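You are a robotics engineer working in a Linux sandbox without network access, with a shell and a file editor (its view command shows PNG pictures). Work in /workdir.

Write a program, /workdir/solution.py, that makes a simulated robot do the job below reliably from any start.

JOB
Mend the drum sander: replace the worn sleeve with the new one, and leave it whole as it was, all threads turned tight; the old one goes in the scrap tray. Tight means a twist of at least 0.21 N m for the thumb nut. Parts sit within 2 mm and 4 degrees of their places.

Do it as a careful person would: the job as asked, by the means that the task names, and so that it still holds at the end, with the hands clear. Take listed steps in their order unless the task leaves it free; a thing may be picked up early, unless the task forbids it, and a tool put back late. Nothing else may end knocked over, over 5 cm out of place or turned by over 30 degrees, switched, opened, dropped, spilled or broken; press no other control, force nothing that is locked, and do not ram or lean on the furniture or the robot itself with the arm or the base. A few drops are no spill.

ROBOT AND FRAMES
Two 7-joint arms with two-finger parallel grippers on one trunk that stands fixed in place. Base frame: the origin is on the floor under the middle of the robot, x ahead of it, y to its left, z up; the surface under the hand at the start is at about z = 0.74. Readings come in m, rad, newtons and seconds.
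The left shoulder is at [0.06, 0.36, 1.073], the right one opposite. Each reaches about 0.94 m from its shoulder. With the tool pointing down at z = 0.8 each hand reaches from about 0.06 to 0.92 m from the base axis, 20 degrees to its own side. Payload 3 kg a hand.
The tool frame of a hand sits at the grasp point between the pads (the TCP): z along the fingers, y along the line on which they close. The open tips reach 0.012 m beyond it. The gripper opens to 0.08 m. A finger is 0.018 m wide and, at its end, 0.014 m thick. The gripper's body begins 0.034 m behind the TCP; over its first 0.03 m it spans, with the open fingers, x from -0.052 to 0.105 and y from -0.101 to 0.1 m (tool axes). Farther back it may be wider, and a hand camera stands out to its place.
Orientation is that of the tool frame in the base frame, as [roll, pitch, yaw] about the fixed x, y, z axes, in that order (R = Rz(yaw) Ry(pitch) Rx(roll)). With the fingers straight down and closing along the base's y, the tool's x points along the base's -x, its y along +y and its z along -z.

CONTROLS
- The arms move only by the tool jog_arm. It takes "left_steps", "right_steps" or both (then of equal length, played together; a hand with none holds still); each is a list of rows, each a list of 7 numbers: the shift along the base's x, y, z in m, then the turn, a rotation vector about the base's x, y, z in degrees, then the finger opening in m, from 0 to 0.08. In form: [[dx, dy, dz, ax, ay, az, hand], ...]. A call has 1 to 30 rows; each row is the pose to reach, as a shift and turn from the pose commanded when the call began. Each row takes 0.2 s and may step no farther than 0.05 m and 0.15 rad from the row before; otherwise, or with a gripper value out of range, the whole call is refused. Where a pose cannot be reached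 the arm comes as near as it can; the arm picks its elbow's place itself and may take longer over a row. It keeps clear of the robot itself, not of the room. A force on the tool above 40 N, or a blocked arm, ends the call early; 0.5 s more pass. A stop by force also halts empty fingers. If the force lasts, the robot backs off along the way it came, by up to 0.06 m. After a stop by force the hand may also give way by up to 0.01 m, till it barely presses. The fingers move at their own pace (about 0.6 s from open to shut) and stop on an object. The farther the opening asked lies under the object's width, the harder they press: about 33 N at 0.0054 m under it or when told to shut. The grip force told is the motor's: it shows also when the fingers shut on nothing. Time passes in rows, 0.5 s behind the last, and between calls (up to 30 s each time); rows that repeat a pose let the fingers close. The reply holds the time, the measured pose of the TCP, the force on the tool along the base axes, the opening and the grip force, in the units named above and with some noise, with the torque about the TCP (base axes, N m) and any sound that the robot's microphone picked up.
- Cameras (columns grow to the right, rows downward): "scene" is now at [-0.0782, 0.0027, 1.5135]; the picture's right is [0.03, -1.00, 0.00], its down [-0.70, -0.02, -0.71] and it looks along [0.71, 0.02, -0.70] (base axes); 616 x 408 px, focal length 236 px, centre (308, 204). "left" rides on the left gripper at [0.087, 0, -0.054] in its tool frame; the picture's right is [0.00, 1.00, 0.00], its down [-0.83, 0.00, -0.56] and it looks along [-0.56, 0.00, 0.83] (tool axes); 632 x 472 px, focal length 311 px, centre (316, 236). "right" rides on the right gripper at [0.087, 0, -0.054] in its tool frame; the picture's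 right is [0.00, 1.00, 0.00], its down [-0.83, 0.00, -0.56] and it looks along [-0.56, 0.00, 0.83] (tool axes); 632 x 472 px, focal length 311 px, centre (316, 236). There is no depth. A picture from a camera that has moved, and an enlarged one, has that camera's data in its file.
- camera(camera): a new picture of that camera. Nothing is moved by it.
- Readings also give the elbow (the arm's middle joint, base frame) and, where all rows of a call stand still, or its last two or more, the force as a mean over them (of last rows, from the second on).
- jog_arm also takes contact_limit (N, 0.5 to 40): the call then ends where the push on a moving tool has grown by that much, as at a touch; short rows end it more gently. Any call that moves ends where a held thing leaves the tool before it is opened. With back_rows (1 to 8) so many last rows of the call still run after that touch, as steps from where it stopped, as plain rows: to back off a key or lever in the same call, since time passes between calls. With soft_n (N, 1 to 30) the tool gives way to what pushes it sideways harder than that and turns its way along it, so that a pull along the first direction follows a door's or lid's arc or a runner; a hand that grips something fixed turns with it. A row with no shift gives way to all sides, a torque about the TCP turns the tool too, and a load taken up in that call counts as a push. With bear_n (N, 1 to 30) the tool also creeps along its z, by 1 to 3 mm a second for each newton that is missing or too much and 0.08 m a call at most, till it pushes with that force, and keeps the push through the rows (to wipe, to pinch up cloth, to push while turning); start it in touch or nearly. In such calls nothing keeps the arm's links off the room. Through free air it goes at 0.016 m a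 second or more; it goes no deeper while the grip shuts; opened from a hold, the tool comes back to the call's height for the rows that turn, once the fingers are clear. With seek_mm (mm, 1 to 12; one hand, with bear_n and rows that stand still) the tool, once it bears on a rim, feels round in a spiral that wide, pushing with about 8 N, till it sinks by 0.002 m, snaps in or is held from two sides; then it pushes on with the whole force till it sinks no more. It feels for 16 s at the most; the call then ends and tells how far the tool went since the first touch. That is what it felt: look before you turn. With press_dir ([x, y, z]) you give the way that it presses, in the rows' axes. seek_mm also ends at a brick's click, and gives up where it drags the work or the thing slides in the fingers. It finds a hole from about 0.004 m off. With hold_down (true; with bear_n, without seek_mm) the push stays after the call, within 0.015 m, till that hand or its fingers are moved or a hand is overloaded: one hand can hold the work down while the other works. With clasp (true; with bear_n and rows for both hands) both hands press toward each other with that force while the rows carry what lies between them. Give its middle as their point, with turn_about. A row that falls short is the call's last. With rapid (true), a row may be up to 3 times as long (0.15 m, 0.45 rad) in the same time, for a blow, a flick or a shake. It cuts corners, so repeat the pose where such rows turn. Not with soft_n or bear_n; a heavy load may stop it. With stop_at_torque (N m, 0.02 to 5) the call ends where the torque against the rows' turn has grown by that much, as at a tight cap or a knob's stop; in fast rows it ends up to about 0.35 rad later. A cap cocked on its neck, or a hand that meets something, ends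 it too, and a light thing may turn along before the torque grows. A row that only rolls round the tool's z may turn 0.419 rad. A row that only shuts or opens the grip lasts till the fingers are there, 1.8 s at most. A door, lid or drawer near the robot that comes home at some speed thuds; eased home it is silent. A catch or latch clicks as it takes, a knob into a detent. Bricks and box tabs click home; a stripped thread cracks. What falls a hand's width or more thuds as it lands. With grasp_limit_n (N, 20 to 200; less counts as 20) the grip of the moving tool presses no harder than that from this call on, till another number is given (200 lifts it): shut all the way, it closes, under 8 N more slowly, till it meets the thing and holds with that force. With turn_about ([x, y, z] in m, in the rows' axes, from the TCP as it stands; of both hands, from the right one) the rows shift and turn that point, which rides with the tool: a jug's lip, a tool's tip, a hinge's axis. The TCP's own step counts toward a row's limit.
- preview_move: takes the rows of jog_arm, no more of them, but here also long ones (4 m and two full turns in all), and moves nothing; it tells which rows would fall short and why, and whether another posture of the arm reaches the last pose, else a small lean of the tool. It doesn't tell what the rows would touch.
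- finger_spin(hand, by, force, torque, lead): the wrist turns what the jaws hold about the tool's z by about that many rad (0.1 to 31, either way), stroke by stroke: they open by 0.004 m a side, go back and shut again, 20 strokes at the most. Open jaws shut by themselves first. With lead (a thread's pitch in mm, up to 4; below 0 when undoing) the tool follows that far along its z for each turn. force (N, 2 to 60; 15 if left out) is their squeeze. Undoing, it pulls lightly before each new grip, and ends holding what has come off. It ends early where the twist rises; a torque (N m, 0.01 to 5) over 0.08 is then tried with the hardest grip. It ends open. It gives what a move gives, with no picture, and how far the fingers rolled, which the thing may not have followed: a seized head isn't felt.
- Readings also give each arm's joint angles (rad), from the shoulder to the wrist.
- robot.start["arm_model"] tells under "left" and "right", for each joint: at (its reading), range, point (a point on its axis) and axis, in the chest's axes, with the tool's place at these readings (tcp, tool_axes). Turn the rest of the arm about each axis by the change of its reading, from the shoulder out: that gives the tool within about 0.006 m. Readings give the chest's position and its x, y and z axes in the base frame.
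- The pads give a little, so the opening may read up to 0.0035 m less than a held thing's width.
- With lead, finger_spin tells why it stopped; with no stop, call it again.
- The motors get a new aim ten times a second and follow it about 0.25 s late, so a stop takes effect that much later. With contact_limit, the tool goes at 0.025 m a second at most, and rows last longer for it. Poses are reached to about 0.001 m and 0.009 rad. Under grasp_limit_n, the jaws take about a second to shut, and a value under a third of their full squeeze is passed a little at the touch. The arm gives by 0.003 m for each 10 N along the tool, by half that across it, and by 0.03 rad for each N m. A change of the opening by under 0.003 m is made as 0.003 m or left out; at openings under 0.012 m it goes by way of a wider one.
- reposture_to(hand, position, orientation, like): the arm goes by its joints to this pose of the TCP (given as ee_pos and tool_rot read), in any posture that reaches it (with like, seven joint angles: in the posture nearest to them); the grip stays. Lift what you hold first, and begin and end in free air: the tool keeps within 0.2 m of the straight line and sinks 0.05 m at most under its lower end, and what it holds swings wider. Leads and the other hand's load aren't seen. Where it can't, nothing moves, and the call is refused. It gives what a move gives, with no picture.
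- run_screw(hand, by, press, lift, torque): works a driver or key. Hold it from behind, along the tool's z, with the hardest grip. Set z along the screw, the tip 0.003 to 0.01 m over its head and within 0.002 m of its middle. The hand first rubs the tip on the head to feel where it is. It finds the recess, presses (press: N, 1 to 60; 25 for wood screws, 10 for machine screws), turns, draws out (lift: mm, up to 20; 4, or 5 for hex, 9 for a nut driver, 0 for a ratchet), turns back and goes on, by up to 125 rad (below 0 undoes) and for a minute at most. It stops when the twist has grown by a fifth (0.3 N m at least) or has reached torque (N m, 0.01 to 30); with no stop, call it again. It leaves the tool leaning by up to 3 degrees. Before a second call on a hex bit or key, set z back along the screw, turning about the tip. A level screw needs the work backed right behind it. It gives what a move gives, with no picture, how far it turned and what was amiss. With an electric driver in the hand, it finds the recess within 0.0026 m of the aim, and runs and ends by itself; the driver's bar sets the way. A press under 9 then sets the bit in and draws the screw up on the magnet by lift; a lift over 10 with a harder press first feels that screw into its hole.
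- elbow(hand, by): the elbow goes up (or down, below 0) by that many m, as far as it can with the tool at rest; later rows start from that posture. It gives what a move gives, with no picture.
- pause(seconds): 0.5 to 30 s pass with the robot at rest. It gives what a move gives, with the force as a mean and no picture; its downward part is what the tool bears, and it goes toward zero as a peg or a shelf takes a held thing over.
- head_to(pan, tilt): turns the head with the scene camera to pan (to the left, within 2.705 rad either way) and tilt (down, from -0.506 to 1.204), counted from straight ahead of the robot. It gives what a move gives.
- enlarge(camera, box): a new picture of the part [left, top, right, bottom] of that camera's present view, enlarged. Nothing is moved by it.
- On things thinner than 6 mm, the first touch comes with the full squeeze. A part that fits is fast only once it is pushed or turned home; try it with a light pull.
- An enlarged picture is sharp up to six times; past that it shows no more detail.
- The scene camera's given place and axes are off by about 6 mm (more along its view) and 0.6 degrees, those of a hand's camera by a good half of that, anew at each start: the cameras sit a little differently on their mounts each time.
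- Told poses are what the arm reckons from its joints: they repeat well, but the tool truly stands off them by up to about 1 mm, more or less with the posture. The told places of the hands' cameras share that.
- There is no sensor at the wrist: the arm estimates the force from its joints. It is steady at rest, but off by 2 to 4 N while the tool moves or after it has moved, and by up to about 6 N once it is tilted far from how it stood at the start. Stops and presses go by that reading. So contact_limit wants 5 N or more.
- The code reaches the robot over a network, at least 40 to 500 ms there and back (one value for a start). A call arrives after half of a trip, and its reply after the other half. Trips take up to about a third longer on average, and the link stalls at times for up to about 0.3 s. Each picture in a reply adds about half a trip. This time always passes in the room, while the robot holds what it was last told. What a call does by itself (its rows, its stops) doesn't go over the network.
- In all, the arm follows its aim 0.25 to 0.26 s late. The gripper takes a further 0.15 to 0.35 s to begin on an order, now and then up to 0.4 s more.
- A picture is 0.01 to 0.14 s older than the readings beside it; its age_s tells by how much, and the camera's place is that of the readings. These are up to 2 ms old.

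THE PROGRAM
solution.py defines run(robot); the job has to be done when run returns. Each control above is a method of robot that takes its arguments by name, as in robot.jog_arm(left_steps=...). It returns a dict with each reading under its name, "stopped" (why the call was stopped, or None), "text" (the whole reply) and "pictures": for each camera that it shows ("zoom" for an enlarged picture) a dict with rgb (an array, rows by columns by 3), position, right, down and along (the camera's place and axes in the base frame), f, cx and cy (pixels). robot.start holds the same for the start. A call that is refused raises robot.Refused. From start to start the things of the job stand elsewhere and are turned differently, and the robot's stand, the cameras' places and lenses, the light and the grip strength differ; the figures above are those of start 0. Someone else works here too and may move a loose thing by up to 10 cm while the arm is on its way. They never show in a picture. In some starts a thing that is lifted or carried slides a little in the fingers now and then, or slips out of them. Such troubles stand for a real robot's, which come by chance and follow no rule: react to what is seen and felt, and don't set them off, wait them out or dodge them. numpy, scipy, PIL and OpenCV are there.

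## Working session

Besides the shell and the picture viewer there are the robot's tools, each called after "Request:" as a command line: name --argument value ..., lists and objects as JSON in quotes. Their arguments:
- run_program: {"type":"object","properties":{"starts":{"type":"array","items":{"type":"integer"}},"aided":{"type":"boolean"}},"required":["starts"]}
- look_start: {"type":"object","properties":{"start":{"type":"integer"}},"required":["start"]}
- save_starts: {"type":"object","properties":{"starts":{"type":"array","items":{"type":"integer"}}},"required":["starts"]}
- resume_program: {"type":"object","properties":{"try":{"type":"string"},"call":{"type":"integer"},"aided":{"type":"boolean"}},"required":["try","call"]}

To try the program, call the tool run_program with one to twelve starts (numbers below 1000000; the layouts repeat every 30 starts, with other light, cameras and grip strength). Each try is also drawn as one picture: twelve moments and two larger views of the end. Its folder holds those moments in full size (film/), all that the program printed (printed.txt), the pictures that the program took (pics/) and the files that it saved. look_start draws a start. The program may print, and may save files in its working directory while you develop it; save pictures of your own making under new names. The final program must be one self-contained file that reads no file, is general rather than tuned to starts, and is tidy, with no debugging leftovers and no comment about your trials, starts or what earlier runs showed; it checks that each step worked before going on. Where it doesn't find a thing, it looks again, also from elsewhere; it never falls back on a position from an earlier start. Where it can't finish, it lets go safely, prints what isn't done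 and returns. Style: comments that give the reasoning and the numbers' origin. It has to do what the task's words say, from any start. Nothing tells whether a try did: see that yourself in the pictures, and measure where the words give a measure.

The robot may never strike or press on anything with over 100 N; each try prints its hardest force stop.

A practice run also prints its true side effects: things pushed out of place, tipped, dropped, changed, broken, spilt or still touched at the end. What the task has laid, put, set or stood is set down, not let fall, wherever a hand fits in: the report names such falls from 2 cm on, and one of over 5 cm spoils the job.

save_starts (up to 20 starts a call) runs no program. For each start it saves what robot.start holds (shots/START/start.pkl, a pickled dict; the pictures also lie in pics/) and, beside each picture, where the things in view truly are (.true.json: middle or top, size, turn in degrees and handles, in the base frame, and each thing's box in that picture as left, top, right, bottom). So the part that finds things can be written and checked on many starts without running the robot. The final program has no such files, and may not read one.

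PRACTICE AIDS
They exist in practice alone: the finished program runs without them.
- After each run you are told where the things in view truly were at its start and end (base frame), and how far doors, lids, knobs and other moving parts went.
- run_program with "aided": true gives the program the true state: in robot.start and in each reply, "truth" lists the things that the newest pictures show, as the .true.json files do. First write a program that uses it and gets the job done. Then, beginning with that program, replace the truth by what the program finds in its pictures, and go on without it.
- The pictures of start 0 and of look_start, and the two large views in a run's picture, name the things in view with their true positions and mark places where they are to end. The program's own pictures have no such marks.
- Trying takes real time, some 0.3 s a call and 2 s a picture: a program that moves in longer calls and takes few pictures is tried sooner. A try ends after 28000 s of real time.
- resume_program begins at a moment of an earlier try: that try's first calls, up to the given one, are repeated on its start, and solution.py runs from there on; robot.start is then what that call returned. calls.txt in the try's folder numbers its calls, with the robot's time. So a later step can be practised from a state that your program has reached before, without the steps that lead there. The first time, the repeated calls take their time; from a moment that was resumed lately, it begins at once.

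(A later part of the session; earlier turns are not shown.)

View /workdir/pics/a.png

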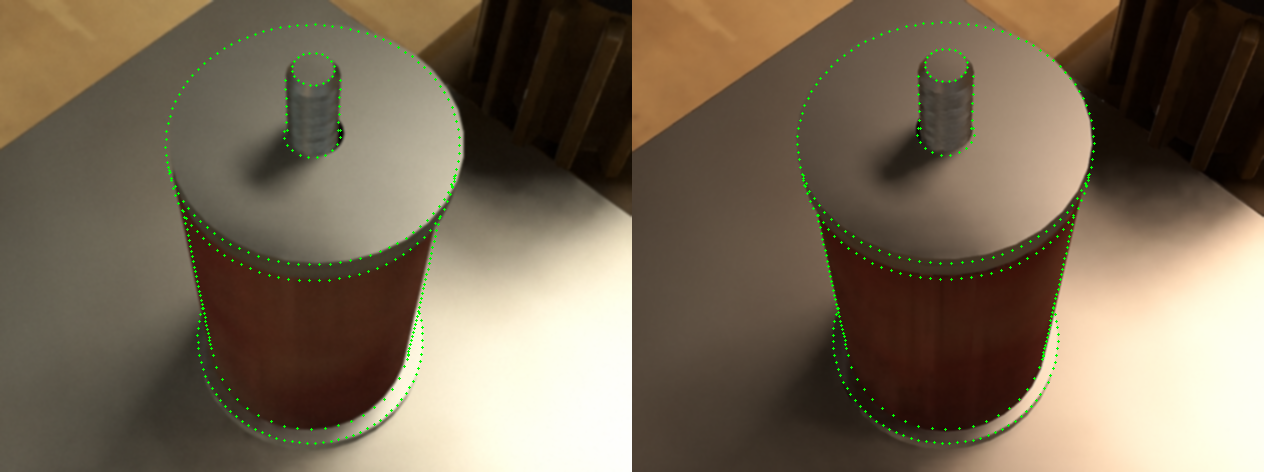

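```bash
cd /workdir && wc -l src/*.py && cat src/vision.py src/parts.py
```

```text
  188 src/bench.py
   82 src/devlog.py
  237 src/hand.py
  534 src/job.py
  118 src/parts.py
  311 src/vision.py
 1470 total
"""Changes the sleeve of the drum sander.

The thumb nut and the clamp washer come off and are laid aside, the worn sleeve goes into the scrap
tray, and the new sleeve, the washer and the nut go on, in the order that the sander's leaflet shows.

The bores pass the spindle with 0.4 mm to spare, while the cameras' told places are several mm off.
So each hand first measures its own camera's place, and everything is located by fitting the outline
of a solid model to the edges in enlarged pictures. Each step begins by looking where its part is;
so the same step also recovers a part that was moved, has slid in the fingers or has fallen.

Lengths are in m and angles in rad, unless they are named otherwise.
"""
from dataclasses import dataclass
from functools import lru_cache
from itertools import islice, product
from typing import Callable

import cv2
import numpy as np
from scipy.spatial.transform import Rotation

UP = np.array([0.0, 0.0, 1.0])
DEG = np.pi / 180


# ---------------------------------------------------------------- Frames and solids

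def turn(rotvec):
    return Rotation.from_rotvec(rotvec).as_matrix()


def rotvec_of(matrix):
    return Rotation.from_matrix(matrix).as_rotvec()


def unit(v):
    return v / (np.linalg.norm(v, axis=-1, keepdims=True) + 1e-12)


def wrapped(angle, period=2 * np.pi):
    return (angle + period / 2) % period - period / 2


def bend(source, target):
    """The shortest rotation vector that turns one unit vector into the other."""
    axis = np.cross(source, target)
    return unit(axis) * np.arctan2(np.linalg.norm(axis), source @ target)


def angle_between(a, b):
    return np.arccos(np.clip(a @ b, -1, 1))


class Pose:
    """A rigid frame: origin p and axes R (as columns)."""

    def __init__(self, p=(0, 0, 0), R=np.eye(3)):
        self.p, self.R = np.array(p, float), np.array(R, float)

    def __mul__(self, other):
        return Pose(self.outward(other.p), self.R @ other.R)

    def inverse(self):
        return Pose(-self.R.T @ self.p, self.R.T)

    def outward(self, points):
        return np.asarray(points) @ self.R.T + self.p

    def inward(self, points):
        return (np.asarray(points) - self.p) @ self.R

    def shifted(self, by):
        return Pose(self.p + by, self.R)


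class Prism:
    """A convex upright solid; a round one has many sides. A shape is a list of prisms.

    drawn names the edges that show on the real thing: its top, its foot and its silhouette's sides.
    """

    def __init__(self, corners, z0, z1, bore=0.0, drawn='top foot side'):
        self.corners, self.z0, self.z1 = np.array(corners, float), z0, z1
        self.bore, self.drawn = bore, drawn.split()
        self.facing = unit((np.roll(self.corners, -1, 0) - self.corners) @ [[0, -1], [1, 0]])
        self.normals = np.vstack([np.c_[self.facing, np.zeros(len(self.facing))], UP, -UP])
        self.limits = np.r_[np.sum(self.facing * self.corners, 1), z1, -z0]

    def distance(self, points):
        """A lower bound on the points' distance from the solid, below 0 inside it."""
        return (points @ self.normals.T - self.limits).max(1).min()

    def lines(self, eye):
        """The edges as pairs of end points, hidden ones included."""
        rings = [self.corners] + ([circle(self.bore)] if self.bore else [])
        levels = [z for name, z in (('foot', self.z0), ('top', self.z1)) if name in self.drawn]
        lines = [([*a, z], [*b, z]) for r in rings for a, b in zip(r, np.roll(r, -1, 0)) for z in levels]
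        if 'side' in self.drawn:
            front = np.sum((eye[:2] - self.corners) * self.facing, 1) > 0
            lines += [([*c, self.z0], [*c, self.z1]) for c in self.corners[front != np.roll(front, 1)]]
        return np.array(lines).reshape(-1, 2, 3)

    def hides(self, points, eye):
        """Whether the sight lines from the points to the eye pass through the solid."""
        room, rate = self.limits - 0.0001 - points @ self.normals.T, (eye - points) @ self.normals.T
        crossing = room / np.where(np.abs(rate) < 1e-12, 1e-12, rate)
        enters = np.where(rate < 0, crossing, 0).max(1).clip(min=0)
        return enters < np.where(rate >= 0, crossing, 1).min(1).clip(max=1)


def ring(radius, sides):
    """Corners of a polygon whose sides' middles lie on the circle."""
    angle = (np.arange(sides) + 0.5) * 2 * np.pi / sides
    return radius / np.cos(np.pi / sides) * np.c_[np.cos(angle), np.sin(angle)]


def circle(radius):
    return ring(radius, 48 if radius > 0.01 else 20)


def cylinder(radius, z0, z1, at=(0, 0), **more):
    return Prism(circle(radius) + at, z0, z1, **more)


def block(x0, x1, y0, y1, z0, z1, **more):
    return Prism([(x0, y0), (x1, y0), (x1, y1), (x0, y1)], z0, z1, **more)


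def hull(shape, pose, margin=0.0):
    """Points that enclose the shape with a margin all round."""
    corners = pose.outward([[*c, z] for solid in shape for c in solid.corners for z in (solid.z0, solid.z1)])
    return np.vstack([corners + margin * way for way in np.r_[np.eye(3), -np.eye(3)]]) if margin else corners


def hidden(points, eye, things):
    """Which points the things (pairs of shape and pose) hide from the eye."""
    behind = np.zeros(len(points), bool)
    for shape, pose in things:
        for solid in shape:
            behind |= solid.hides(pose.inward(points), pose.inward(eye))
    return behind


def grid(half_sizes, step):
    lines = [np.arange(-round(h / step), round(h / step) + 1) * step for h in half_sizes]
    return np.stack(np.meshgrid(*lines), -1).reshape(-1, len(lines))


# ---------------------------------------------------------------- Finding shapes in pictures

class View:
    """A picture with the frame of its camera (x right, y down, z along).

    mount corrects the camera's told frame; screens are known things that may stand in the way.
    """

    def __init__(self, picture, mount=Pose(), screens=()):
        axes = np.column_stack([picture['right'], picture['down'], picture['along']])
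        self.told = Pose(picture['position'], turn(rotvec_of(axes)))
        self.frame = self.told * mount
        self.f = picture['f']
        self.centre = np.array([picture['cx'], picture['cy']]) - 0.5
        self.rgb = cv2.GaussianBlur(np.asarray(picture['rgb'], np.float32), (0, 0), 1.0)
        self.size = np.array(self.rgb.shape[1::-1])
        self.screens = list(screens)
        self.fields = {}

    def project(self, points):
        q = self.frame.inward(points)
        return self.centre + self.f * q[..., :2] / q[..., 2:].clip(min=0.01)

    def on_level(self, pixels, z):
        rays = np.c_[(pixels - self.centre) / self.f, np.ones(len(pixels))] @ self.frame.R.T
        return self.frame.p + rays * (z - self.frame.p[2]) / rays[:, 2:].clip(max=-0.01)

    def covers(self, pixels, margin=2):
        return np.all((pixels > margin) & (pixels < self.size - 1 - margin), -1)

    def pixel_size(self, point):
        return max(self.frame.inward(point)[2], 0.01) / self.f

    def box_around(self, points):
        """The part of the picture to enlarge so that it shows the points; sharp up to six times."""
        pixels = self.project(points)
        low, high = pixels.min(0), pixels.max(0)
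        half = self.size / 2 * np.clip(np.max((high - low) / self.size), 1 / 6, 0.9)
        middle = np.clip((low + high) / 2, half, self.size - half)
        return [int(round(v)) for v in (*(middle - half), *(middle + half))]

    def edge_field(self, width):
        """The doubled angle of the colour gradient as a vector of length below 1.

        Doubling makes light-to-dark and dark-to-light alike, and the length saturates at a contrast
        of a few percent, so that neither the light nor the colour cast matters.
        """
        width = max(1, round(width))
        if width not in self.fields:
            smooth = cv2.GaussianBlur(self.rgb, (0, 0), 0.6 * width)
            gx, gy = (cv2.Sobel(smooth, -1, *d) * width / 8 for d in ((1, 0), (0, 1)))
            xx, xy, yy = (gx * gx).sum(2), (gx * gy).sum(2), (gy * gy).sum(2)
            faint = (1.0 + 0.02 * smooth.mean(2)) ** 2
            self.fields[width] = np.dstack([xx - yy, 2 * xy]) / (xx + yy + faint)[..., None]
        return self.fields[width]


def sample(image, pixels):
    return cv2.remap(image, pixels.astype(np.float32), None, cv2.INTER_LINEAR)


def outline(shape, pose, view, spacing=0.003):
    """Points on the shape's visible edges and the edges' directions there, in the base frame."""
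    eye = pose.inward(view.frame.p)
    lines = np.vstack([solid.lines(eye) for solid in shape])
    spans = lines[:, 1] - lines[:, 0]
    counts = np.rint(np.linalg.norm(spans, axis=1) / spacing).astype(int).clip(min=1)
    share = np.concatenate([(np.arange(n) + 0.5) / n for n in counts])
    spans = np.repeat(spans, counts, 0)
    points = np.repeat(lines[:, 0], counts, 0) + share[:, None] * spans
    seen = ~np.any([solid.hides(points, eye) for solid in shape], 0)
    return pose.outward(points[seen]), unit(spans[seen]) @ pose.R.T


def unscreened(view, points):
    return view.covers(view.project(points)) & ~hidden(points, view.frame.p, view.screens)


def normals_at(view, points, directions):
    return unit(view.project(points + 1e-4 * directions) - view.project(points)) @ [[0, 1], [-1, 0]]


def nearest_edges(view, pixels, normals, reach):
    """For each pixel: how far along its normal the likeliest edge lies, and how clear that is (0 to 1)."""
    steps = np.arange(-reach - 2, reach + 3)
    line = pixels[:, None] + steps[None, :, None] * normals[:, None]
    sideways = (normals @ [[0, 1], [-1, 0]])[:, None]
    profile = np.mean([sample(view.rgb, (line + s * sideways).clip(0, view.size - 1)) for s in (-2, 0, 2)], 0)
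    slope = np.linalg.norm(profile[:, 2:] - profile[:, :-2], axis=2)
    before, here, after = slope[:, :-2], slope[:, 1:-1], slope[:, 2:]
    contrast = here / (2.0 + 0.03 * profile[:, 2:-2].mean(2)) * (here >= before) * (here >= after)
    best = np.argmax(np.log1p(contrast ** 2) * np.exp(-(steps[2:-2] / reach) ** 2), 1)
    before, here, after, contrast = (a[np.arange(len(best)), best] for a in (before, here, after, contrast))
    between = 0.5 * (after - before) / (2 * here - before - after + 1e-6)
    return best - reach + between.clip(-0.5, 0.5), contrast ** 2 / (1 + contrast ** 2)


def fit(shape, pose, views, slack, axes=np.eye(3), mount_slack=None, reach=0.002):
    """Pulls the shape's outline onto the edges in the views, by damped and weighted least squares.

    slack tells how far the pose may be off: three shifts along the axes, three turns about its own.
    With mount_slack the camera's place on its mount is fitted as well, and the views are corrected.
    Returns the pose and its match: the share of the outline that lies within 1.5 px of a clear edge.
    """
    free = 6 if mount_slack is None else 12
    prior = 1 / np.r_[slack, mount_slack if mount_slack is not None else []] ** 2
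    moved = np.zeros(free)
    for narrowing in (1, 1, 0.7, 0.5, 0.3, 0.2, 0.1, 0.1):
        matrix, pull, matches = np.diag(prior), -prior * moved, []
        for view in views:
            points, directions = outline(shape, pose, view, 0.002)
            seen = unscreened(view, points)
            if seen.sum() <= 0.4 * len(seen):  # A small piece of an outline matches anywhere.
                return pose, 0.0
            points, directions = points[seen], directions[seen]
            normals = normals_at(view, points, directions)
            span = max(3, round(reach * narrowing / view.pixel_size(points.mean(0))))
            miss, clear = nearest_edges(view, view.project(points), normals, span)
            # How fast each point crosses its edge as the pose, or the camera, shifts and turns.
            q = view.frame.inward(points)
            rate = view.f / q[:, 2:] * np.c_[normals, -np.sum(normals * q[:, :2], 1) / q[:, 2]]
            in_base = rate @ view.frame.R.T
            turning = np.cross(points - pose.p, in_base) @ pose.R
            rows = np.c_[in_base @ axes, turning, -rate, -np.cross(q, rate)][:, :free]
            weight = clear / (1 + (miss / (0.35 * span)) ** 2) ** 2 / span ** 2
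            matrix += rows.T @ (weight[:, None] * rows)
            pull += rows.T @ (weight * miss)
            matches.append(np.mean(clear * (np.abs(miss) < 1.5)))
        step = np.linalg.solve(matrix, pull)
        moved += step
        pose = Pose(pose.p + axes @ step[:3], pose.R @ turn(step[3:6]))
        if free == 12:
            for view in views:
                view.frame = view.frame * Pose(step[6:9], turn(step[9:]))
    return pose, float(np.mean(matches))


def sweep(shape, pose, view, shifts, step):
    """How well the shape's outline lies along edges of the view, for each shift of the pose."""
    points, directions = outline(shape, pose, view, 0.004)
    normals = normals_at(view, points, directions)
    doubled = np.c_[normals[:, 0] ** 2 - normals[:, 1] ** 2, 2 * normals[:, 0] * normals[:, 1]]
    field = view.edge_field(0.7 * step / view.pixel_size(pose.p))
    return np.einsum('knc,nc->k', sample(field, view.project(points + shifts[:, None])), doubled) / len(points)


def peaks(scores, places, apart, count):
    """Indices of the best scores whose places are apart from each other."""
    scores, found = scores.copy(), []
    while len(found) < count and scores.max() > 0:
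        found.append(np.argmax(scores))
        scores[np.linalg.norm(places - places[found[-1]], axis=1) < apart] = 0
    return found


def locate(shape, guesses, view, spread, slack, axes=np.eye(3), step=0.0015, count=4):
    """The best pose within spread of any of the guesses, and its match."""
    shifts = grid(spread, step) @ axes.T
    scores = np.array([sweep(shape, guess, view, shifts, step) for guess in guesses])
    best = peaks(scores.max(0), shifts, 2.5 * step, count)
    starts = [guesses[scores[:, i].argmax()].shifted(shifts[i]) for i in best]
    fits = [fit(shape, start, [view], slack, axes, reach=1.3 * step) for start in starts]
    return max(fits, key=lambda result: result[1], default=(guesses[0], 0.0))


# ---------------------------------------------------------------- The sander and its parts
# Sizes are measured in enlarged pictures. The sander's frame lies on the spindle's axis at the
# sleeve's seat, with x toward the motor; a part's frame lies on its axis at its lower face.

BENCH_Z = 0.74          # As the task gives it; the hands then feel the true height.
SEAT = 0.056            # The seat's height over the bench.
TABLE_TOP = -0.004
DRUM_TOP = 0.069
STUD_TOP = 0.091
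NUT_TOP = 0.095
TRAY_FLOOR = 0.004
PITCH = 1.25            # mm: the stud is 8 mm thick, and this is the pitch of M8.
TIGHT = 0.4             # N m: about twice the 0.21 asked for, since the wrist only estimates the twist.

# A hand camera matches the true thing with 0.75 and more, and wood grain or shadows with under 0.5.
GOOD = 0.6
SURE = 0.85


def sleeve_shape(squash=0.0):
    oval = [1, 1 - squash / 0.0441]
    return [Prism(circle(0.02205) * oval, 0, 0.07), Prism(circle(0.0198) * oval, 0, 0.07, drawn='top foot')]


def washer_shape(z=0.0):
    return [cylinder(0.02293, z, z + 0.005, bore=0.0044)]


def nut_shape(z=0.0):
    """A ten-sided knob on a round collar; the collar belongs downward."""
    return [Prism(ring(0.0152, 10), z + 0.006, z + 0.02, bore=0.0042), cylinder(0.009, z, z + 0.006, bore=0.0042)]


def spun(pose):
    """The pose at three turns within one facet of the nut."""
    return [pose * Pose(R=turn(angle * DEG * UP)) for angle in (0, 12, -12)]


STUD = [cylinder(0.00395, 0.075, 0.0895, drawn='side'), cylinder(0.003, 0.0895, STUD_TOP, drawn='top')]
FLANGE = [cylinder(0.0249, TABLE_TOP, 0, drawn='top')]
DRUM = [cylinder(0.0194, 0, 0.064, drawn='side foot'), cylinder(0.017, 0.064, DRUM_TOP, drawn='top')] + FLANGE + STUD
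HOUSING = [block(-0.08, 0.08, -0.095, 0.095, -SEAT, TABLE_TOP, drawn='top'),
           cylinder(0.027, -SEAT, 0.072, at=(0.103, 0), drawn='top')]
STACK = sleeve_shape() + washer_shape(0.07) + nut_shape(0.075)
MOTOR_FINS = [cylinder(0.033, -SEAT, 0.05, at=(0.103, 0))]
# Generous boxes round the two leaflets that stand upright behind the sander, left and right of it.
LEAFLETS = [block(0.06, 0.33, 0.17, 0.62, -SEAT, 0.21), block(0.09, 0.30, -0.62, -0.175, -SEAT, 0.21)]
TRAY = [block(-0.055, 0.055, -0.065, 0.065, 0, 0.03)]
TRAY_WALLS = ([block(x, x + 0.004, -0.065, 0.065, 0, 0.03) for x in (-0.055, 0.051)]
              + [block(-0.055, 0.055, y, y + 0.004, 0, 0.03) for y in (-0.065, 0.061)])


# Colours only tell where to look. In the wooden bench red is at most 1.5 times green, and blue lower still.
def is_red(rgb):
    return rgb[..., 0] > 1.7 * rgb[..., 1]


def is_not_red(rgb):
    return ~is_red(rgb)


def is_blue(rgb):
    return (rgb[..., 2] > 1.3 * rgb[..., 0] + 3) & (rgb[..., 2] > 1.1 * rgb[..., 1])


def is_dark(rgb):
    return (rgb[..., 0] < 0.75 * np.percentile(rgb[..., 0], 70)) & ~is_red(rgb)


@dataclass(frozen=True, eq=False)
class Part:
    name: str
    shape: list
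    gripped: list       # Its shape between the shut fingers.
    beneath: list       # The spindle without this part and those above it.
    width: float
    height: float
    seat: float         # The height of its lower face on the spindle.
    mouth: float        # The height at which it enters the spindle.
    waist: float        # The height on the part at which the pads take it.
    squeeze: float      # N
    coloured: Callable
    rests: tuple        # The tilts, in degrees, at which it comes to rest on a flat top.

    @property
    def sided(self):
        """Only the nut has facets and an upper end; the others are alike all round and either way up."""
        return self is NUT

    def spins(self, pose):
        return spun(pose) if self.sided else [pose]

    def middle(self, pose):
        return pose.outward(self.height / 2 * UP)

    def ends_up(self, pose):
        """The poses that stand for this one, leaving out a mere upside-down twin."""
        twin = pose * Pose(self.height * UP, turn([0, np.pi, 0]))
        return [pose] if self.sided else [p for p in (pose, twin) if p.R[2, 2] > -0.2]

    def resting(self, tilt, yaw):
        """The tilted part with its middle over the origin and its lowest point at z = 0."""
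        pose = Pose(R=turn(yaw * UP) @ turn([0, tilt, 0]))
        return pose.shifted([*-self.middle(pose)[:2], -hull(self.shape, pose)[:, 2].min()])


NUT = Part('thumb nut', nut_shape(), nut_shape(), DRUM + sleeve_shape() + washer_shape(0.07), width=0.032, height=0.02,
           seat=0.075, mouth=STUD_TOP, waist=0.013, squeeze=35, coloured=is_dark, rests=(0, 180, 90, 45))
WASHER = Part('clamp washer', washer_shape(), washer_shape(), DRUM + sleeve_shape(), width=0.046, height=0.005,
              seat=0.07, mouth=STUD_TOP, waist=0.0025, squeeze=35, coloured=is_not_red, rests=(0,))
# A sleeve is a card tube. The least grip, 20 N, makes it 0.8 mm narrower, which is all its play on the
# drum; a harder one leaves a dent. It is taken deep in the fingers, so that it can slide and stay held.
WORN, NEW = (Part(name, sleeve_shape(), sleeve_shape(0.0008), DRUM, width=0.044, height=0.07,
                  seat=0.0, mouth=DRUM_TOP, waist=0.05, squeeze=20, coloured=colour, rests=(0, 90))
             for name, colour in (('worn sleeve', is_not_red), ('new sleeve', is_red)))
SLEEVES = (WORN, NEW)
```

```bash
cd /workdir && cat src/hand.py src/bench.py
```

```text
# ---------------------------------------------------------------- One hand

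FINGERS_DOWN = np.diag([-1.0, 1.0, -1.0])
TIP = 0.012             # The fingertips beyond the TCP.
PALM = 0.03             # How far a thing may reach behind the TCP: the gripper's body begins at 0.034.
SPARE = 0.014           # The fingers open this much wider than a part.
REACH = 0.715           # From shoulder to wrist, a little short of the straight arm of the arm model.
YAWS = sorted(range(-75, 196, 15), key=abs)     # Degrees toward the robot's middle that the last joint allows.


class Trouble(Exception):
    """A step did not work."""


def down(yaw):
    return turn(yaw * UP) @ FINGERS_DOWN


def lean_and_yaw(R):
    lean = bend(-UP, R[:, 2])
    return lean, rotvec_of(turn(-lean) @ R @ FINGERS_DOWN)[2]


def finger_screens(gap):
    """Boxes a little larger than the pads and shanks as the hand's camera sees them, in the tool frame."""
    return [block(-0.011, 0.011, *sorted([side * (gap / 2 + a), side * (gap / 2 + b)]), z0, z1)
            for side in (-1, 1) for a, b, z0, z1 in ((0.0, 0.022, -0.010, 0.013), (0.008, 0.045, -0.04, -0.002))]


@lru_cache
def hand_points(gap):
    """Points on the gripper's body, camera and fingers, in the tool frame, by the sizes the task gives."""
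    boxes = [((-0.052, 0.04), (-0.101, 0.101), (-0.11, -0.032)), ((0.04, 0.105), (-0.03, 0.03), (-0.11, -0.032))]
    for side in (-1, 1):
        boxes += [((-0.009, 0.009), (side * gap / 2, side * (gap / 2 + 0.015)), (-0.005, TIP)),
                  ((-0.01, 0.01), (side * gap / 2, side * (gap / 2 + 0.03)), (-0.034, -0.012))]
    points = []
    for box in boxes:
        lines = [np.linspace(a, b, int(abs(b - a) / 0.009) + 2) for a, b in box]
        filled = np.stack(np.meshgrid(*lines), -1).reshape(-1, 3)
        points.append(filled[np.isclose(filled[:, :, None], box).any((1, 2))])
    return np.vstack(points)


class Hand:
    """An arm with its gripper and camera. Poses are those of the tool in the base frame."""

    def __init__(self, robot, side, readings):
        self.robot, self.side, self.readings = robot, side, readings
        self.inward = 1 if side == 'right' else -1
        self.shoulder = np.array([0.06, -0.36 * self.inward, 1.073])
        self.aim = self.pose            # The commanded pose, from which rows count.
        self.opening = min(self.gap, 0.08)
        self.part = None                # What the fingers were shut on,
        self.held = None                # and its pose in the tool frame.
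        self.mount = Pose()
        self.lens = View(robot.camera(camera=side)['pictures'][side])
        self.camera = self.pose.inverse() * self.lens.told

    @property
    def pose(self):
        return Pose(self.readings[self.side + '_ee_pos'],
                    Rotation.from_euler('xyz', self.readings[self.side + '_tool_rot']).as_matrix())

    @property
    def gap(self):
        return self.readings[self.side + '_finger_gap']

    def upright(self, degrees=0):
        """Fingers down, turned by so much toward the robot's middle."""
        return down(degrees * DEG * self.inward)

    def note(self, reply):
        self.readings.update(reply)
        log(self, reply)  #DEV
        return reply['stopped']

    def rows(self, poses):
        return {self.side + '_steps': [[*map(float, pose.p - self.aim.p),
                                        *map(float, rotvec_of(pose.R @ self.aim.R.T) / DEG), self.opening]
                                       for pose in poses]}

    def jog(self, poses, **options):
        """Goes through the poses; returns why it ended early, or None."""
        for first in range(0, len(poses), 30):
            some = poses[first:first + 30]
            stopped = self.note(self.robot.jog_arm(**self.rows(some), **options))
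            if not stopped and np.linalg.norm(self.pose.p - some[-1].p) > 0.01:
                stopped = 'the pose was not reached'
            if stopped:
                self.aim = self.pose
                return stopped
            self.aim = some[-1]
        return None

    def way(self, goal, step):
        """Poses on the straight way to the goal, eased at both ends and within the limits of a row."""
        (lean0, yaw0), (lean1, yaw1) = lean_and_yaw(self.aim.R), lean_and_yaw(goal.R)
        # Of the two ways round, take the one that ends nearer the middle of the last joint's range.
        to_middle = self.inward * (self.readings[self.side + '_joint angles'][6] + 0.785)
        swing = to_middle + wrapped(yaw1 - yaw0 - to_middle)
        turning = abs(swing) + np.linalg.norm(lean1 - lean0)
        count = int(max(np.linalg.norm(goal.p - self.aim.p) / step, turning / 0.105)) + 1
        time = np.arange(1, count + 1) / count
        return [Pose(self.aim.p + s * (goal.p - self.aim.p), turn(lean0 + s * (lean1 - lean0)) @ down(yaw0 + s * swing))
                for s in time - 0.3 * np.sin(2 * np.pi * time) / (2 * np.pi)]

    def stretch(self, pose):
        """From the shoulder to the wrist, which the arm model has 0.207 behind the TCP and 0.088 aside."""
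        x, y, z = pose.inward(self.shoulder)
        return np.hypot(np.hypot(x, y) - 0.088, z + 0.207)

    def within_reach(self, pose):
        """The pose, drawn level toward the shoulder as far as the arm needs."""
        home = unit((self.shoulder - pose.p) * [1, 1, 0])
        return pose.shifted(1.2 * home * max(0, self.stretch(pose) - REACH + 0.002))

    def reaches(self, goal, z):
        """Whether the joints allow the way over to the goal at height z and down to it."""
        above = Pose([*goal.p[:2], z], goal.R)
        if max(self.stretch(above), self.stretch(goal)) > REACH:
            return False
        poses = self.way(above, 0.05)[::-4][::-1] + [goal]
        text = self.robot.preview_move(**self.rows(poses))['text']
        if 'fall short' in text: dbg('preview', goal.p, len(poses), text[:200])  #DEV
        return 'fall short' not in text

    def move(self, goal, step=0.025):
        if self.stretch(goal) > REACH + 0.005:
            raise Trouble(f'a pose is beyond the reach of the {self.side} hand')
        stopped = self.jog(self.way(goal, step) + [goal])
        if stopped:
            raise Trouble(stopped)

    def feel(self, z, limit, step=0.002):
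        """Goes straight to height z unless something pushes back with limit newtons; tells whether it did."""
        shift = (z - self.aim.p[2]) * UP
        count = int(abs(shift[2]) / step) + 1
        stopped = self.jog([self.aim.shifted(shift * (i + 1) / count) for i in range(count)], contact_limit=limit)
        if stopped and 'left the tool' in stopped:
            raise Trouble(stopped)
        return bool(stopped)

    def lower(self, z, limit, step=0.002):
        """Goes down till the hand bears on something expected at height z; returns how far above z that was.

        The force reading drifts by up to 4 N in motion, so an early stop counts only when a second push
        gets no farther. It aims 4 mm lower, as the arm gives 3 mm for each 10 N.
        """
        last = np.inf
        while self.feel(z - 0.004, limit, step) and z + 0.002 < self.pose.p[2] < last - 0.001:
            last = self.pose.p[2]
        return self.pose.p[2] - z

    def touch(self, depth):
        """The height at which the fingertips meet something, felt twice alike."""
        lowest, last = self.aim.p[2] - depth, np.inf
        for _ in range(6):
            if not self.feel(lowest, 6, 0.001):
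                break
            if abs(self.pose.p[2] - last) < 0.0008:
                return self.pose.p[2] - TIP
            last = self.pose.p[2]
            self.move(self.aim.shifted(0.002 * UP))
        raise Trouble('nothing was felt under the hand')

    def settle(self, goal):
        """Takes up the millimetre by which the arm may stop short of a pose."""
        for _ in range(3):
            miss = goal.p - self.pose.p
            if np.linalg.norm(miss) < 0.0005:
                break
            self.jog([self.aim.shifted(0.7 * miss)] * 2)

    def shut(self, part, pose):
        self.opening, self.part, self.held = 0.0, part, self.pose.inverse() * pose
        self.jog([self.aim] * 3, grasp_limit_n=part.squeeze)
        self.check_held()

    def check_held(self):
        # The pads give, so the gap reads up to 3.5 mm under the part's width.
        if not -0.005 < self.gap - self.part.width < 0.003:
            raise Trouble(f'the {self.part.name} is not in the fingers')

    def release(self):
        self.opening, self.part = self.part.width + SPARE, None
        self.jog([self.aim] * 3)

    def spin(self, **how):
        """Turns what is between the jaws. They end open, or shut on what has come off its thread."""
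        why = self.note(self.robot.finger_spin(hand=self.side, **how))
        self.aim = self.pose
        self.opening = 0.0 if self.readings[self.side + '_grip_force'] > 5 else float(np.clip(self.gap, 0, 0.08))
        return why or ''

    def look(self, around=None, past_load=True):
        """A picture, enlarged to the points around if they are given."""
        screens = [(finger_screens(self.gap), self.pose)]
        if self.part and past_load:
            screens.append((self.part.shape, self.pose * self.held))
        if around is None:
            return View(self.robot.camera(camera=self.side)['pictures'][self.side], self.mount, screens)
        self.lens.frame = self.pose * self.camera * self.mount
        reply = self.robot.enlarge(camera=self.side, box=self.lens.box_around(around))
        return View(reply['pictures']['zoom'], self.mount, screens)

    def see_load(self):
        """Measures anew how the part sits in the fingers; tells whether it could be made out.

        Between the pads a part can only slide along the tool's x and z and swing about its y.
        """
        self.check_held()
        part, tool = self.part, self.pose
        for swings, out, spread, step in (([0], 0.0, 0.006, 0.001), (range(-48, 49, 8), 0.012, 0.02, 0.002)):
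            guesses = [tool * Pose(out * UP, turn([0, swing * DEG, 0])) * squared(self.held) for swing in swings]
            view = self.look(np.vstack([hull(part.shape, guess, spread) for guess in guesses]), past_load=False)
            slack = [0.005, 0.001, 0.005, 0.01, 0.2, 1.0 if part.sided else 1e-6]
            pose, match = locate(part.gripped, [spin for guess in guesses for spin in part.spins(guess)], view,
                                 [spread, step, spread], slack, tool.R, step)
            dbg('see_load', part.name, (tool.inverse() * pose).p, (tool.inverse() * pose).R[:2, 2] / DEG, round(match, 2), truth(part, pose))  #DEV
            if match > GOOD:
                self.held = squared(tool.inverse() * pose)
                return True
        return False

    def holds_straight(self):
        """Whether the part is upright in the fingers, and not about to leave them at their tips."""
        return angle_between(self.held.R[:, 2], -UP) < 12 * DEG and self.held.p[2] < self.part.waist + 0.022


def squared(held):
    """A round part's pose in the tool frame, spun about its axis till its y lies along the tool's."""
    axis = held.R[:, 2]
    x = unit(np.cross([0, 1, 0], axis))
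    return Pose(held.p, np.column_stack([x, np.cross(axis, x), axis]))


# ---------------------------------------------------------------- What stands where

class Bench:
    """What has been seen on the bench, and where a hand fits in between."""

    def __init__(self, sander):
        self.sander = sander
        self.tray = None
        self.loose = {}     # The poses of the parts that lie on the bench.

    @property
    def z(self):
        return self.sander.p[2] - SEAT

    @property
    def clear_z(self):
        """Where the fingertips pass 2 cm over the tallest that can be there: a sleeve on top of the drum."""
        return self.sander.p[2] + DRUM_TOP + NEW.height + TIP + 0.02

    @property
    def area(self):
        """The middle and half sizes of the working area, which begins at the bench's edge 0.24 before the spindle."""
        return self.sander.p - [0.015, 0, SEAT], [0.22, 0.48]

    def in_tray(self, points):
        return np.all(np.abs(self.tray.inward(points)[..., :2]) < [0.051, 0.061], -1)

    def level(self, part, points):
        """The height of what the part would lie on under each point."""
        x, y, _ = self.sander.inward(points).T
        z = np.where((np.abs(x) < 0.08) & (np.abs(y) < 0.095), TABLE_TOP, -SEAT)
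        z = np.where(np.hypot(x, y) < 0.022, max(part.seat, DRUM_TOP), z)
        return self.sander.p[2] + z + (TRAY_FLOOR * self.in_tray(points) if self.tray else 0)

    def others(self, part):
        """The things in the working area while this part is handled."""
        things = [(other.shape, pose) for other, pose in self.loose.items() if other is not part]
        things.append((HOUSING + MOTOR_FINS + part.beneath, self.sander))
        return things + ([(TRAY_WALLS, self.tray)] if self.tray else [])

    def room(self, tool, part, floor):
        """How far the open hand keeps from all that rises over the floor; below 0 where it meets anything."""
        points = tool.outward(hand_points(part.width + SPARE))
        if points[:, 2].min() < self.z - 0.001:
            return -1.0
        room = 0.02     # More than this is no safer.
        for shape, pose in self.others(part) + [(LEAFLETS, self.sander)]:
            inside = pose.inward(points)
            for solid in shape:
                distance = solid.distance(inside)
                if distance < -0.001 or (distance < room and hull([solid], pose)[:, 2].max() > floor + 0.002):
                    room = min(room, distance)
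        return room

    def carrying_z(self, hand, way):
        """The height for carrying a part along the way: low, so that a fall is short, but with 25 mm to slide."""
        points = np.vstack([hand_points(0.06), hull(hand.part.shape, hand.held)])
        swept = np.vstack([pose.outward(points) - pose.p[2] * UP for pose in way])
        z = self.z - swept[:, 2].min()
        for corners in (hull([solid], pose) for shape, pose in self.others(hand.part) for solid in shape):
            over = np.all((swept > corners.min(0) - 0.012)[:, :2] & (swept < corners.max(0) + 0.012)[:, :2], 1)
            z = max(z, corners[:, 2].max() - swept[over, 2].min(initial=np.inf))
        return z + 0.025

    def viewpoint(self, hand, part, point):
        """The upright hand over the point, turned as little as it takes to have room and a free view."""
        def merit(tool):
            blocked = hidden(point[None], (tool * hand.camera).p, self.others(part))[0]
            return self.room(tool, part, self.z) - 0.005 * blocked
        return max((hand.within_reach(Pose([point[0] - back, point[1], self.clear_z], hand.upright(yaw)))
                    for back in (0, 0.1) for yaw in YAWS), key=merit)

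    def grasps(self, hand, part, lying):
        """Tool poses that take the part across its axis, each with the part's pose, the best first.

        The hand leans toward the part's upper end, so that leaning the other way will right it.
        """
        floor, found = self.level(part, part.middle(lying)), []
        for pose in part.ends_up(lying):
            tilt = angle_between(pose.R[:, 2], UP)
            headings = [np.arctan2(pose.R[1, 2], pose.R[0, 2])] if np.sin(tilt) > 0.12 else np.arange(0, 360, 15) * DEG
            leans = np.array([0, 10, 20, 30, 40, 45]) * DEG
            for heading, lean, about, lift in product(headings, leans, (0, np.pi), (0, 0.006) if part is NUT else (0,)):
                R = turn(heading * UP) @ turn([0, lean, 0]) @ down(about)
                # The middle of the pads lies 3 mm beyond the TCP; their lowest corner stays 0.5 mm off the floor.
                # The nut may also be taken 6 mm higher, which lifts the gripper's body over the sander's table.
                place = pose.outward(part.waist * UP) - 0.003 * R[:, 2]
                place[2] = max(place[2], floor + 0.0005 + TIP * np.cos(lean) + 0.009 * np.sin(lean)) + lift
                yaw = 60 + wrapped(hand.inward * (heading + about) / DEG - 60, 360)
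                room = self.room(Pose(place, R), part, floor) if min(YAWS) - 1 < yaw < max(YAWS) + 1 else -1
                if room > 0.003:
                    # 10 degrees of wrong lean weigh as much as 9 mm less room; the yaw only breaks ties.
                    cost = abs(lean - min(tilt, 45 * DEG)) - 20 * room + 60 * lift + abs(yaw) / 2000
                    found.append((cost, Pose(place, R), pose))
        return [(tool, pose) for _, tool, pose in sorted(found, key=lambda grasp: grasp[0])]

    def landings(self, hand, places):
        """Tool poses that set the held part down at one of the places, each with the part's pose.

        Upright comes first, then up to 20 degrees off it, from where the part settles upright by itself.
        Failing that it is laid on its side, such that a leaning hand can take it again, or left head down.
        """
        part, grip = hand.part, hand.held.inverse()
        for tilt, sign in product((0, 10, 20, 90, 100, 110, 180), (1, -1)):
            if angle_between((part.resting(sign * tilt * DEG, 0) * grip).R[:, 2], -UP) > 52 * DEG:
                continue
            for place, yaw in product(places, YAWS):
                pose = part.resting(sign * tilt * DEG, yaw * DEG * hand.inward).shifted(place)
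                if hand.stretch(pose * grip) > REACH - 0.01 or self.room(pose * grip, part, place[2]) < 0.015:
                    continue
                if 45 < tilt < 135 and not any(angle_between(tool.R[:, 2], -UP) > 38 * DEG
                                               for tool, _ in self.grasps(hand, part, pose)):
                    continue
                yield pose * grip, pose

    def search(self, part, view, middle, spread, step, tilts):
        """The poses in which the view seems to show the part lying about, the likeliest first."""
        view.screens += self.others(part)
        places = middle + grid([*spread, 0], step)
        places[:, 2] = self.level(part, places)
        for other in self.loose.keys() - {part}:
            places = places[np.linalg.norm((places - other.middle(self.loose[other]))[:, :2], axis=1) > 0.015]
        pixels = view.project(places + min(part.height, part.width) / 2 * UP)
        patch = int(np.clip(0.7 * part.width / view.pixel_size(middle), 3, 200))
        tint = cv2.blur(part.coloured(view.rgb).astype(np.float32), (patch, patch))
        places = places[view.covers(pixels) & (sample(tint, pixels[:, None])[:, 0] > 0.4)]
        if not len(places):
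            return []
        # Which edges show depends on the line of sight, so the outline is drawn anew every 12 cm.
        tiles = (places - places.min(0))[:, :2] // 0.12 @ [1, 100]
        found = []
        for tilt in tilts:
            yaws = range(0, 360, 15) if tilt % 180 else (0, 12, 24) if part.sided else (0,)
            guesses = [part.resting(tilt * DEG, yaw * DEG) for yaw in yaws]
            scores = np.zeros((len(guesses), len(places)))
            for (row, guess), tile in product(enumerate(guesses), np.unique(tiles)):
                near = places[tiles == tile]
                scores[row, tiles == tile] = sweep(part.shape, guess.shifted(near.mean(0)), view, near - near.mean(0), step)
            lift, rock = (0.002, 0.1) if tilt % 180 else (0.0005, 0.003)
            slack = [0.005, 0.005, lift, rock, rock, 1.0 if part.sided else 1e-6]
            for i in peaks(scores.max(0), places, 0.01, 5):
                pose, _ = fit(part.shape, guesses[scores[:, i].argmax()].shifted(places[i]), [view], slack, reach=0.004)
                found.append(locate(part.shape, part.spins(pose), view, [step, step, 0], slack, step=step / 2, count=1))
            if any(match > SURE for _, match in found):
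                break
        found.sort(key=lambda result: -result[1])
        dbg('search', part.name, [(part.middle(p).round(3).tolist(), round(angle_between(p.R[:, 2], UP) / DEG), round(m, 2)) for p, m in found[:3]], found and truth(part, found[0][0]))  #DEV
        poses = []
        for pose, match in found:
            if match > GOOD and all(np.linalg.norm(part.middle(pose) - part.middle(p)) > 0.02 for p in poses):
                poses.append(pose)
        return poses

    def find_tray(self, view):
        """Looks for the tray at the largest blue patches of the view; tells whether it is there."""
        _, labels, stats, _ = cv2.connectedComponentsWithStats(is_blue(view.rgb).astype(np.uint8))
        for label in 1 + np.argsort(-stats[1:, cv2.CC_STAT_AREA])[:3]:
            middle = np.median(view.on_level(np.argwhere(labels == label)[:, ::-1], self.z + 0.015), 0)
            guesses = [Pose([*middle[:2], self.z], turn(yaw * DEG * UP)) for yaw in range(-90, 90, 6)]
            pose, match = locate(TRAY, guesses, view, [0.06, 0.06, 0], [0.01, 0.01, 0.001, 1e-3, 1e-3, 0.2], step=0.004)
            dbg('tray', pose.p, rotvec_of(pose.R)[2] / DEG, round(match, 2))  #DEV
            if match > GOOD:
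                self.tray = pose
                return True
        return False

    def bare_places(self, view, point, hands):
        """Places that show bare wood for 45 mm around and that the hands reach.

        The best are near the point, roomy, and far from the front edge, over which a fallen part might roll.
        """
        cell = 0.005
        places = grid([0.35, 0.35, 0], cell) + [*self.sander.p[:2], self.z]
        side = round(len(places) ** 0.5)
        # In logarithms a shadow shifts all three colours alike, while another material changes their ratios.
        colour = np.log(sample(view.rgb, view.project(places).reshape(side, side, 2)) + 5)
        warmth = colour[..., 0] - colour[..., 2]
        change = colour - np.median(colour[warmth >= min(0.3, np.percentile(warmth, 80))], 0)
        bare = (np.ptp(change, axis=2) < 0.3) & (np.abs(change[..., 1]) < 0.5)
        free = cell * cv2.distanceTransform(cv2.medianBlur(bare.astype(np.uint8), 3), cv2.DIST_L2, 5).ravel()
        for part, pose in self.loose.items():
            free = np.minimum(free, np.linalg.norm(places - part.middle(pose), axis=1) - 0.03)
        depth = (places[:, 0] - self.sander.p[0]).clip(max=-0.05)
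        merit = (2 - np.linalg.norm((places - point)[:, :2], axis=1) + 2 * free.clip(max=0.08) + 2 * depth) * (free > 0.045)
        return [place for place in places[peaks(merit, places, 0.03, 50)]
                if all(hand.stretch(Pose(place, down(0))) < REACH - 0.01 for hand in hands)]
```

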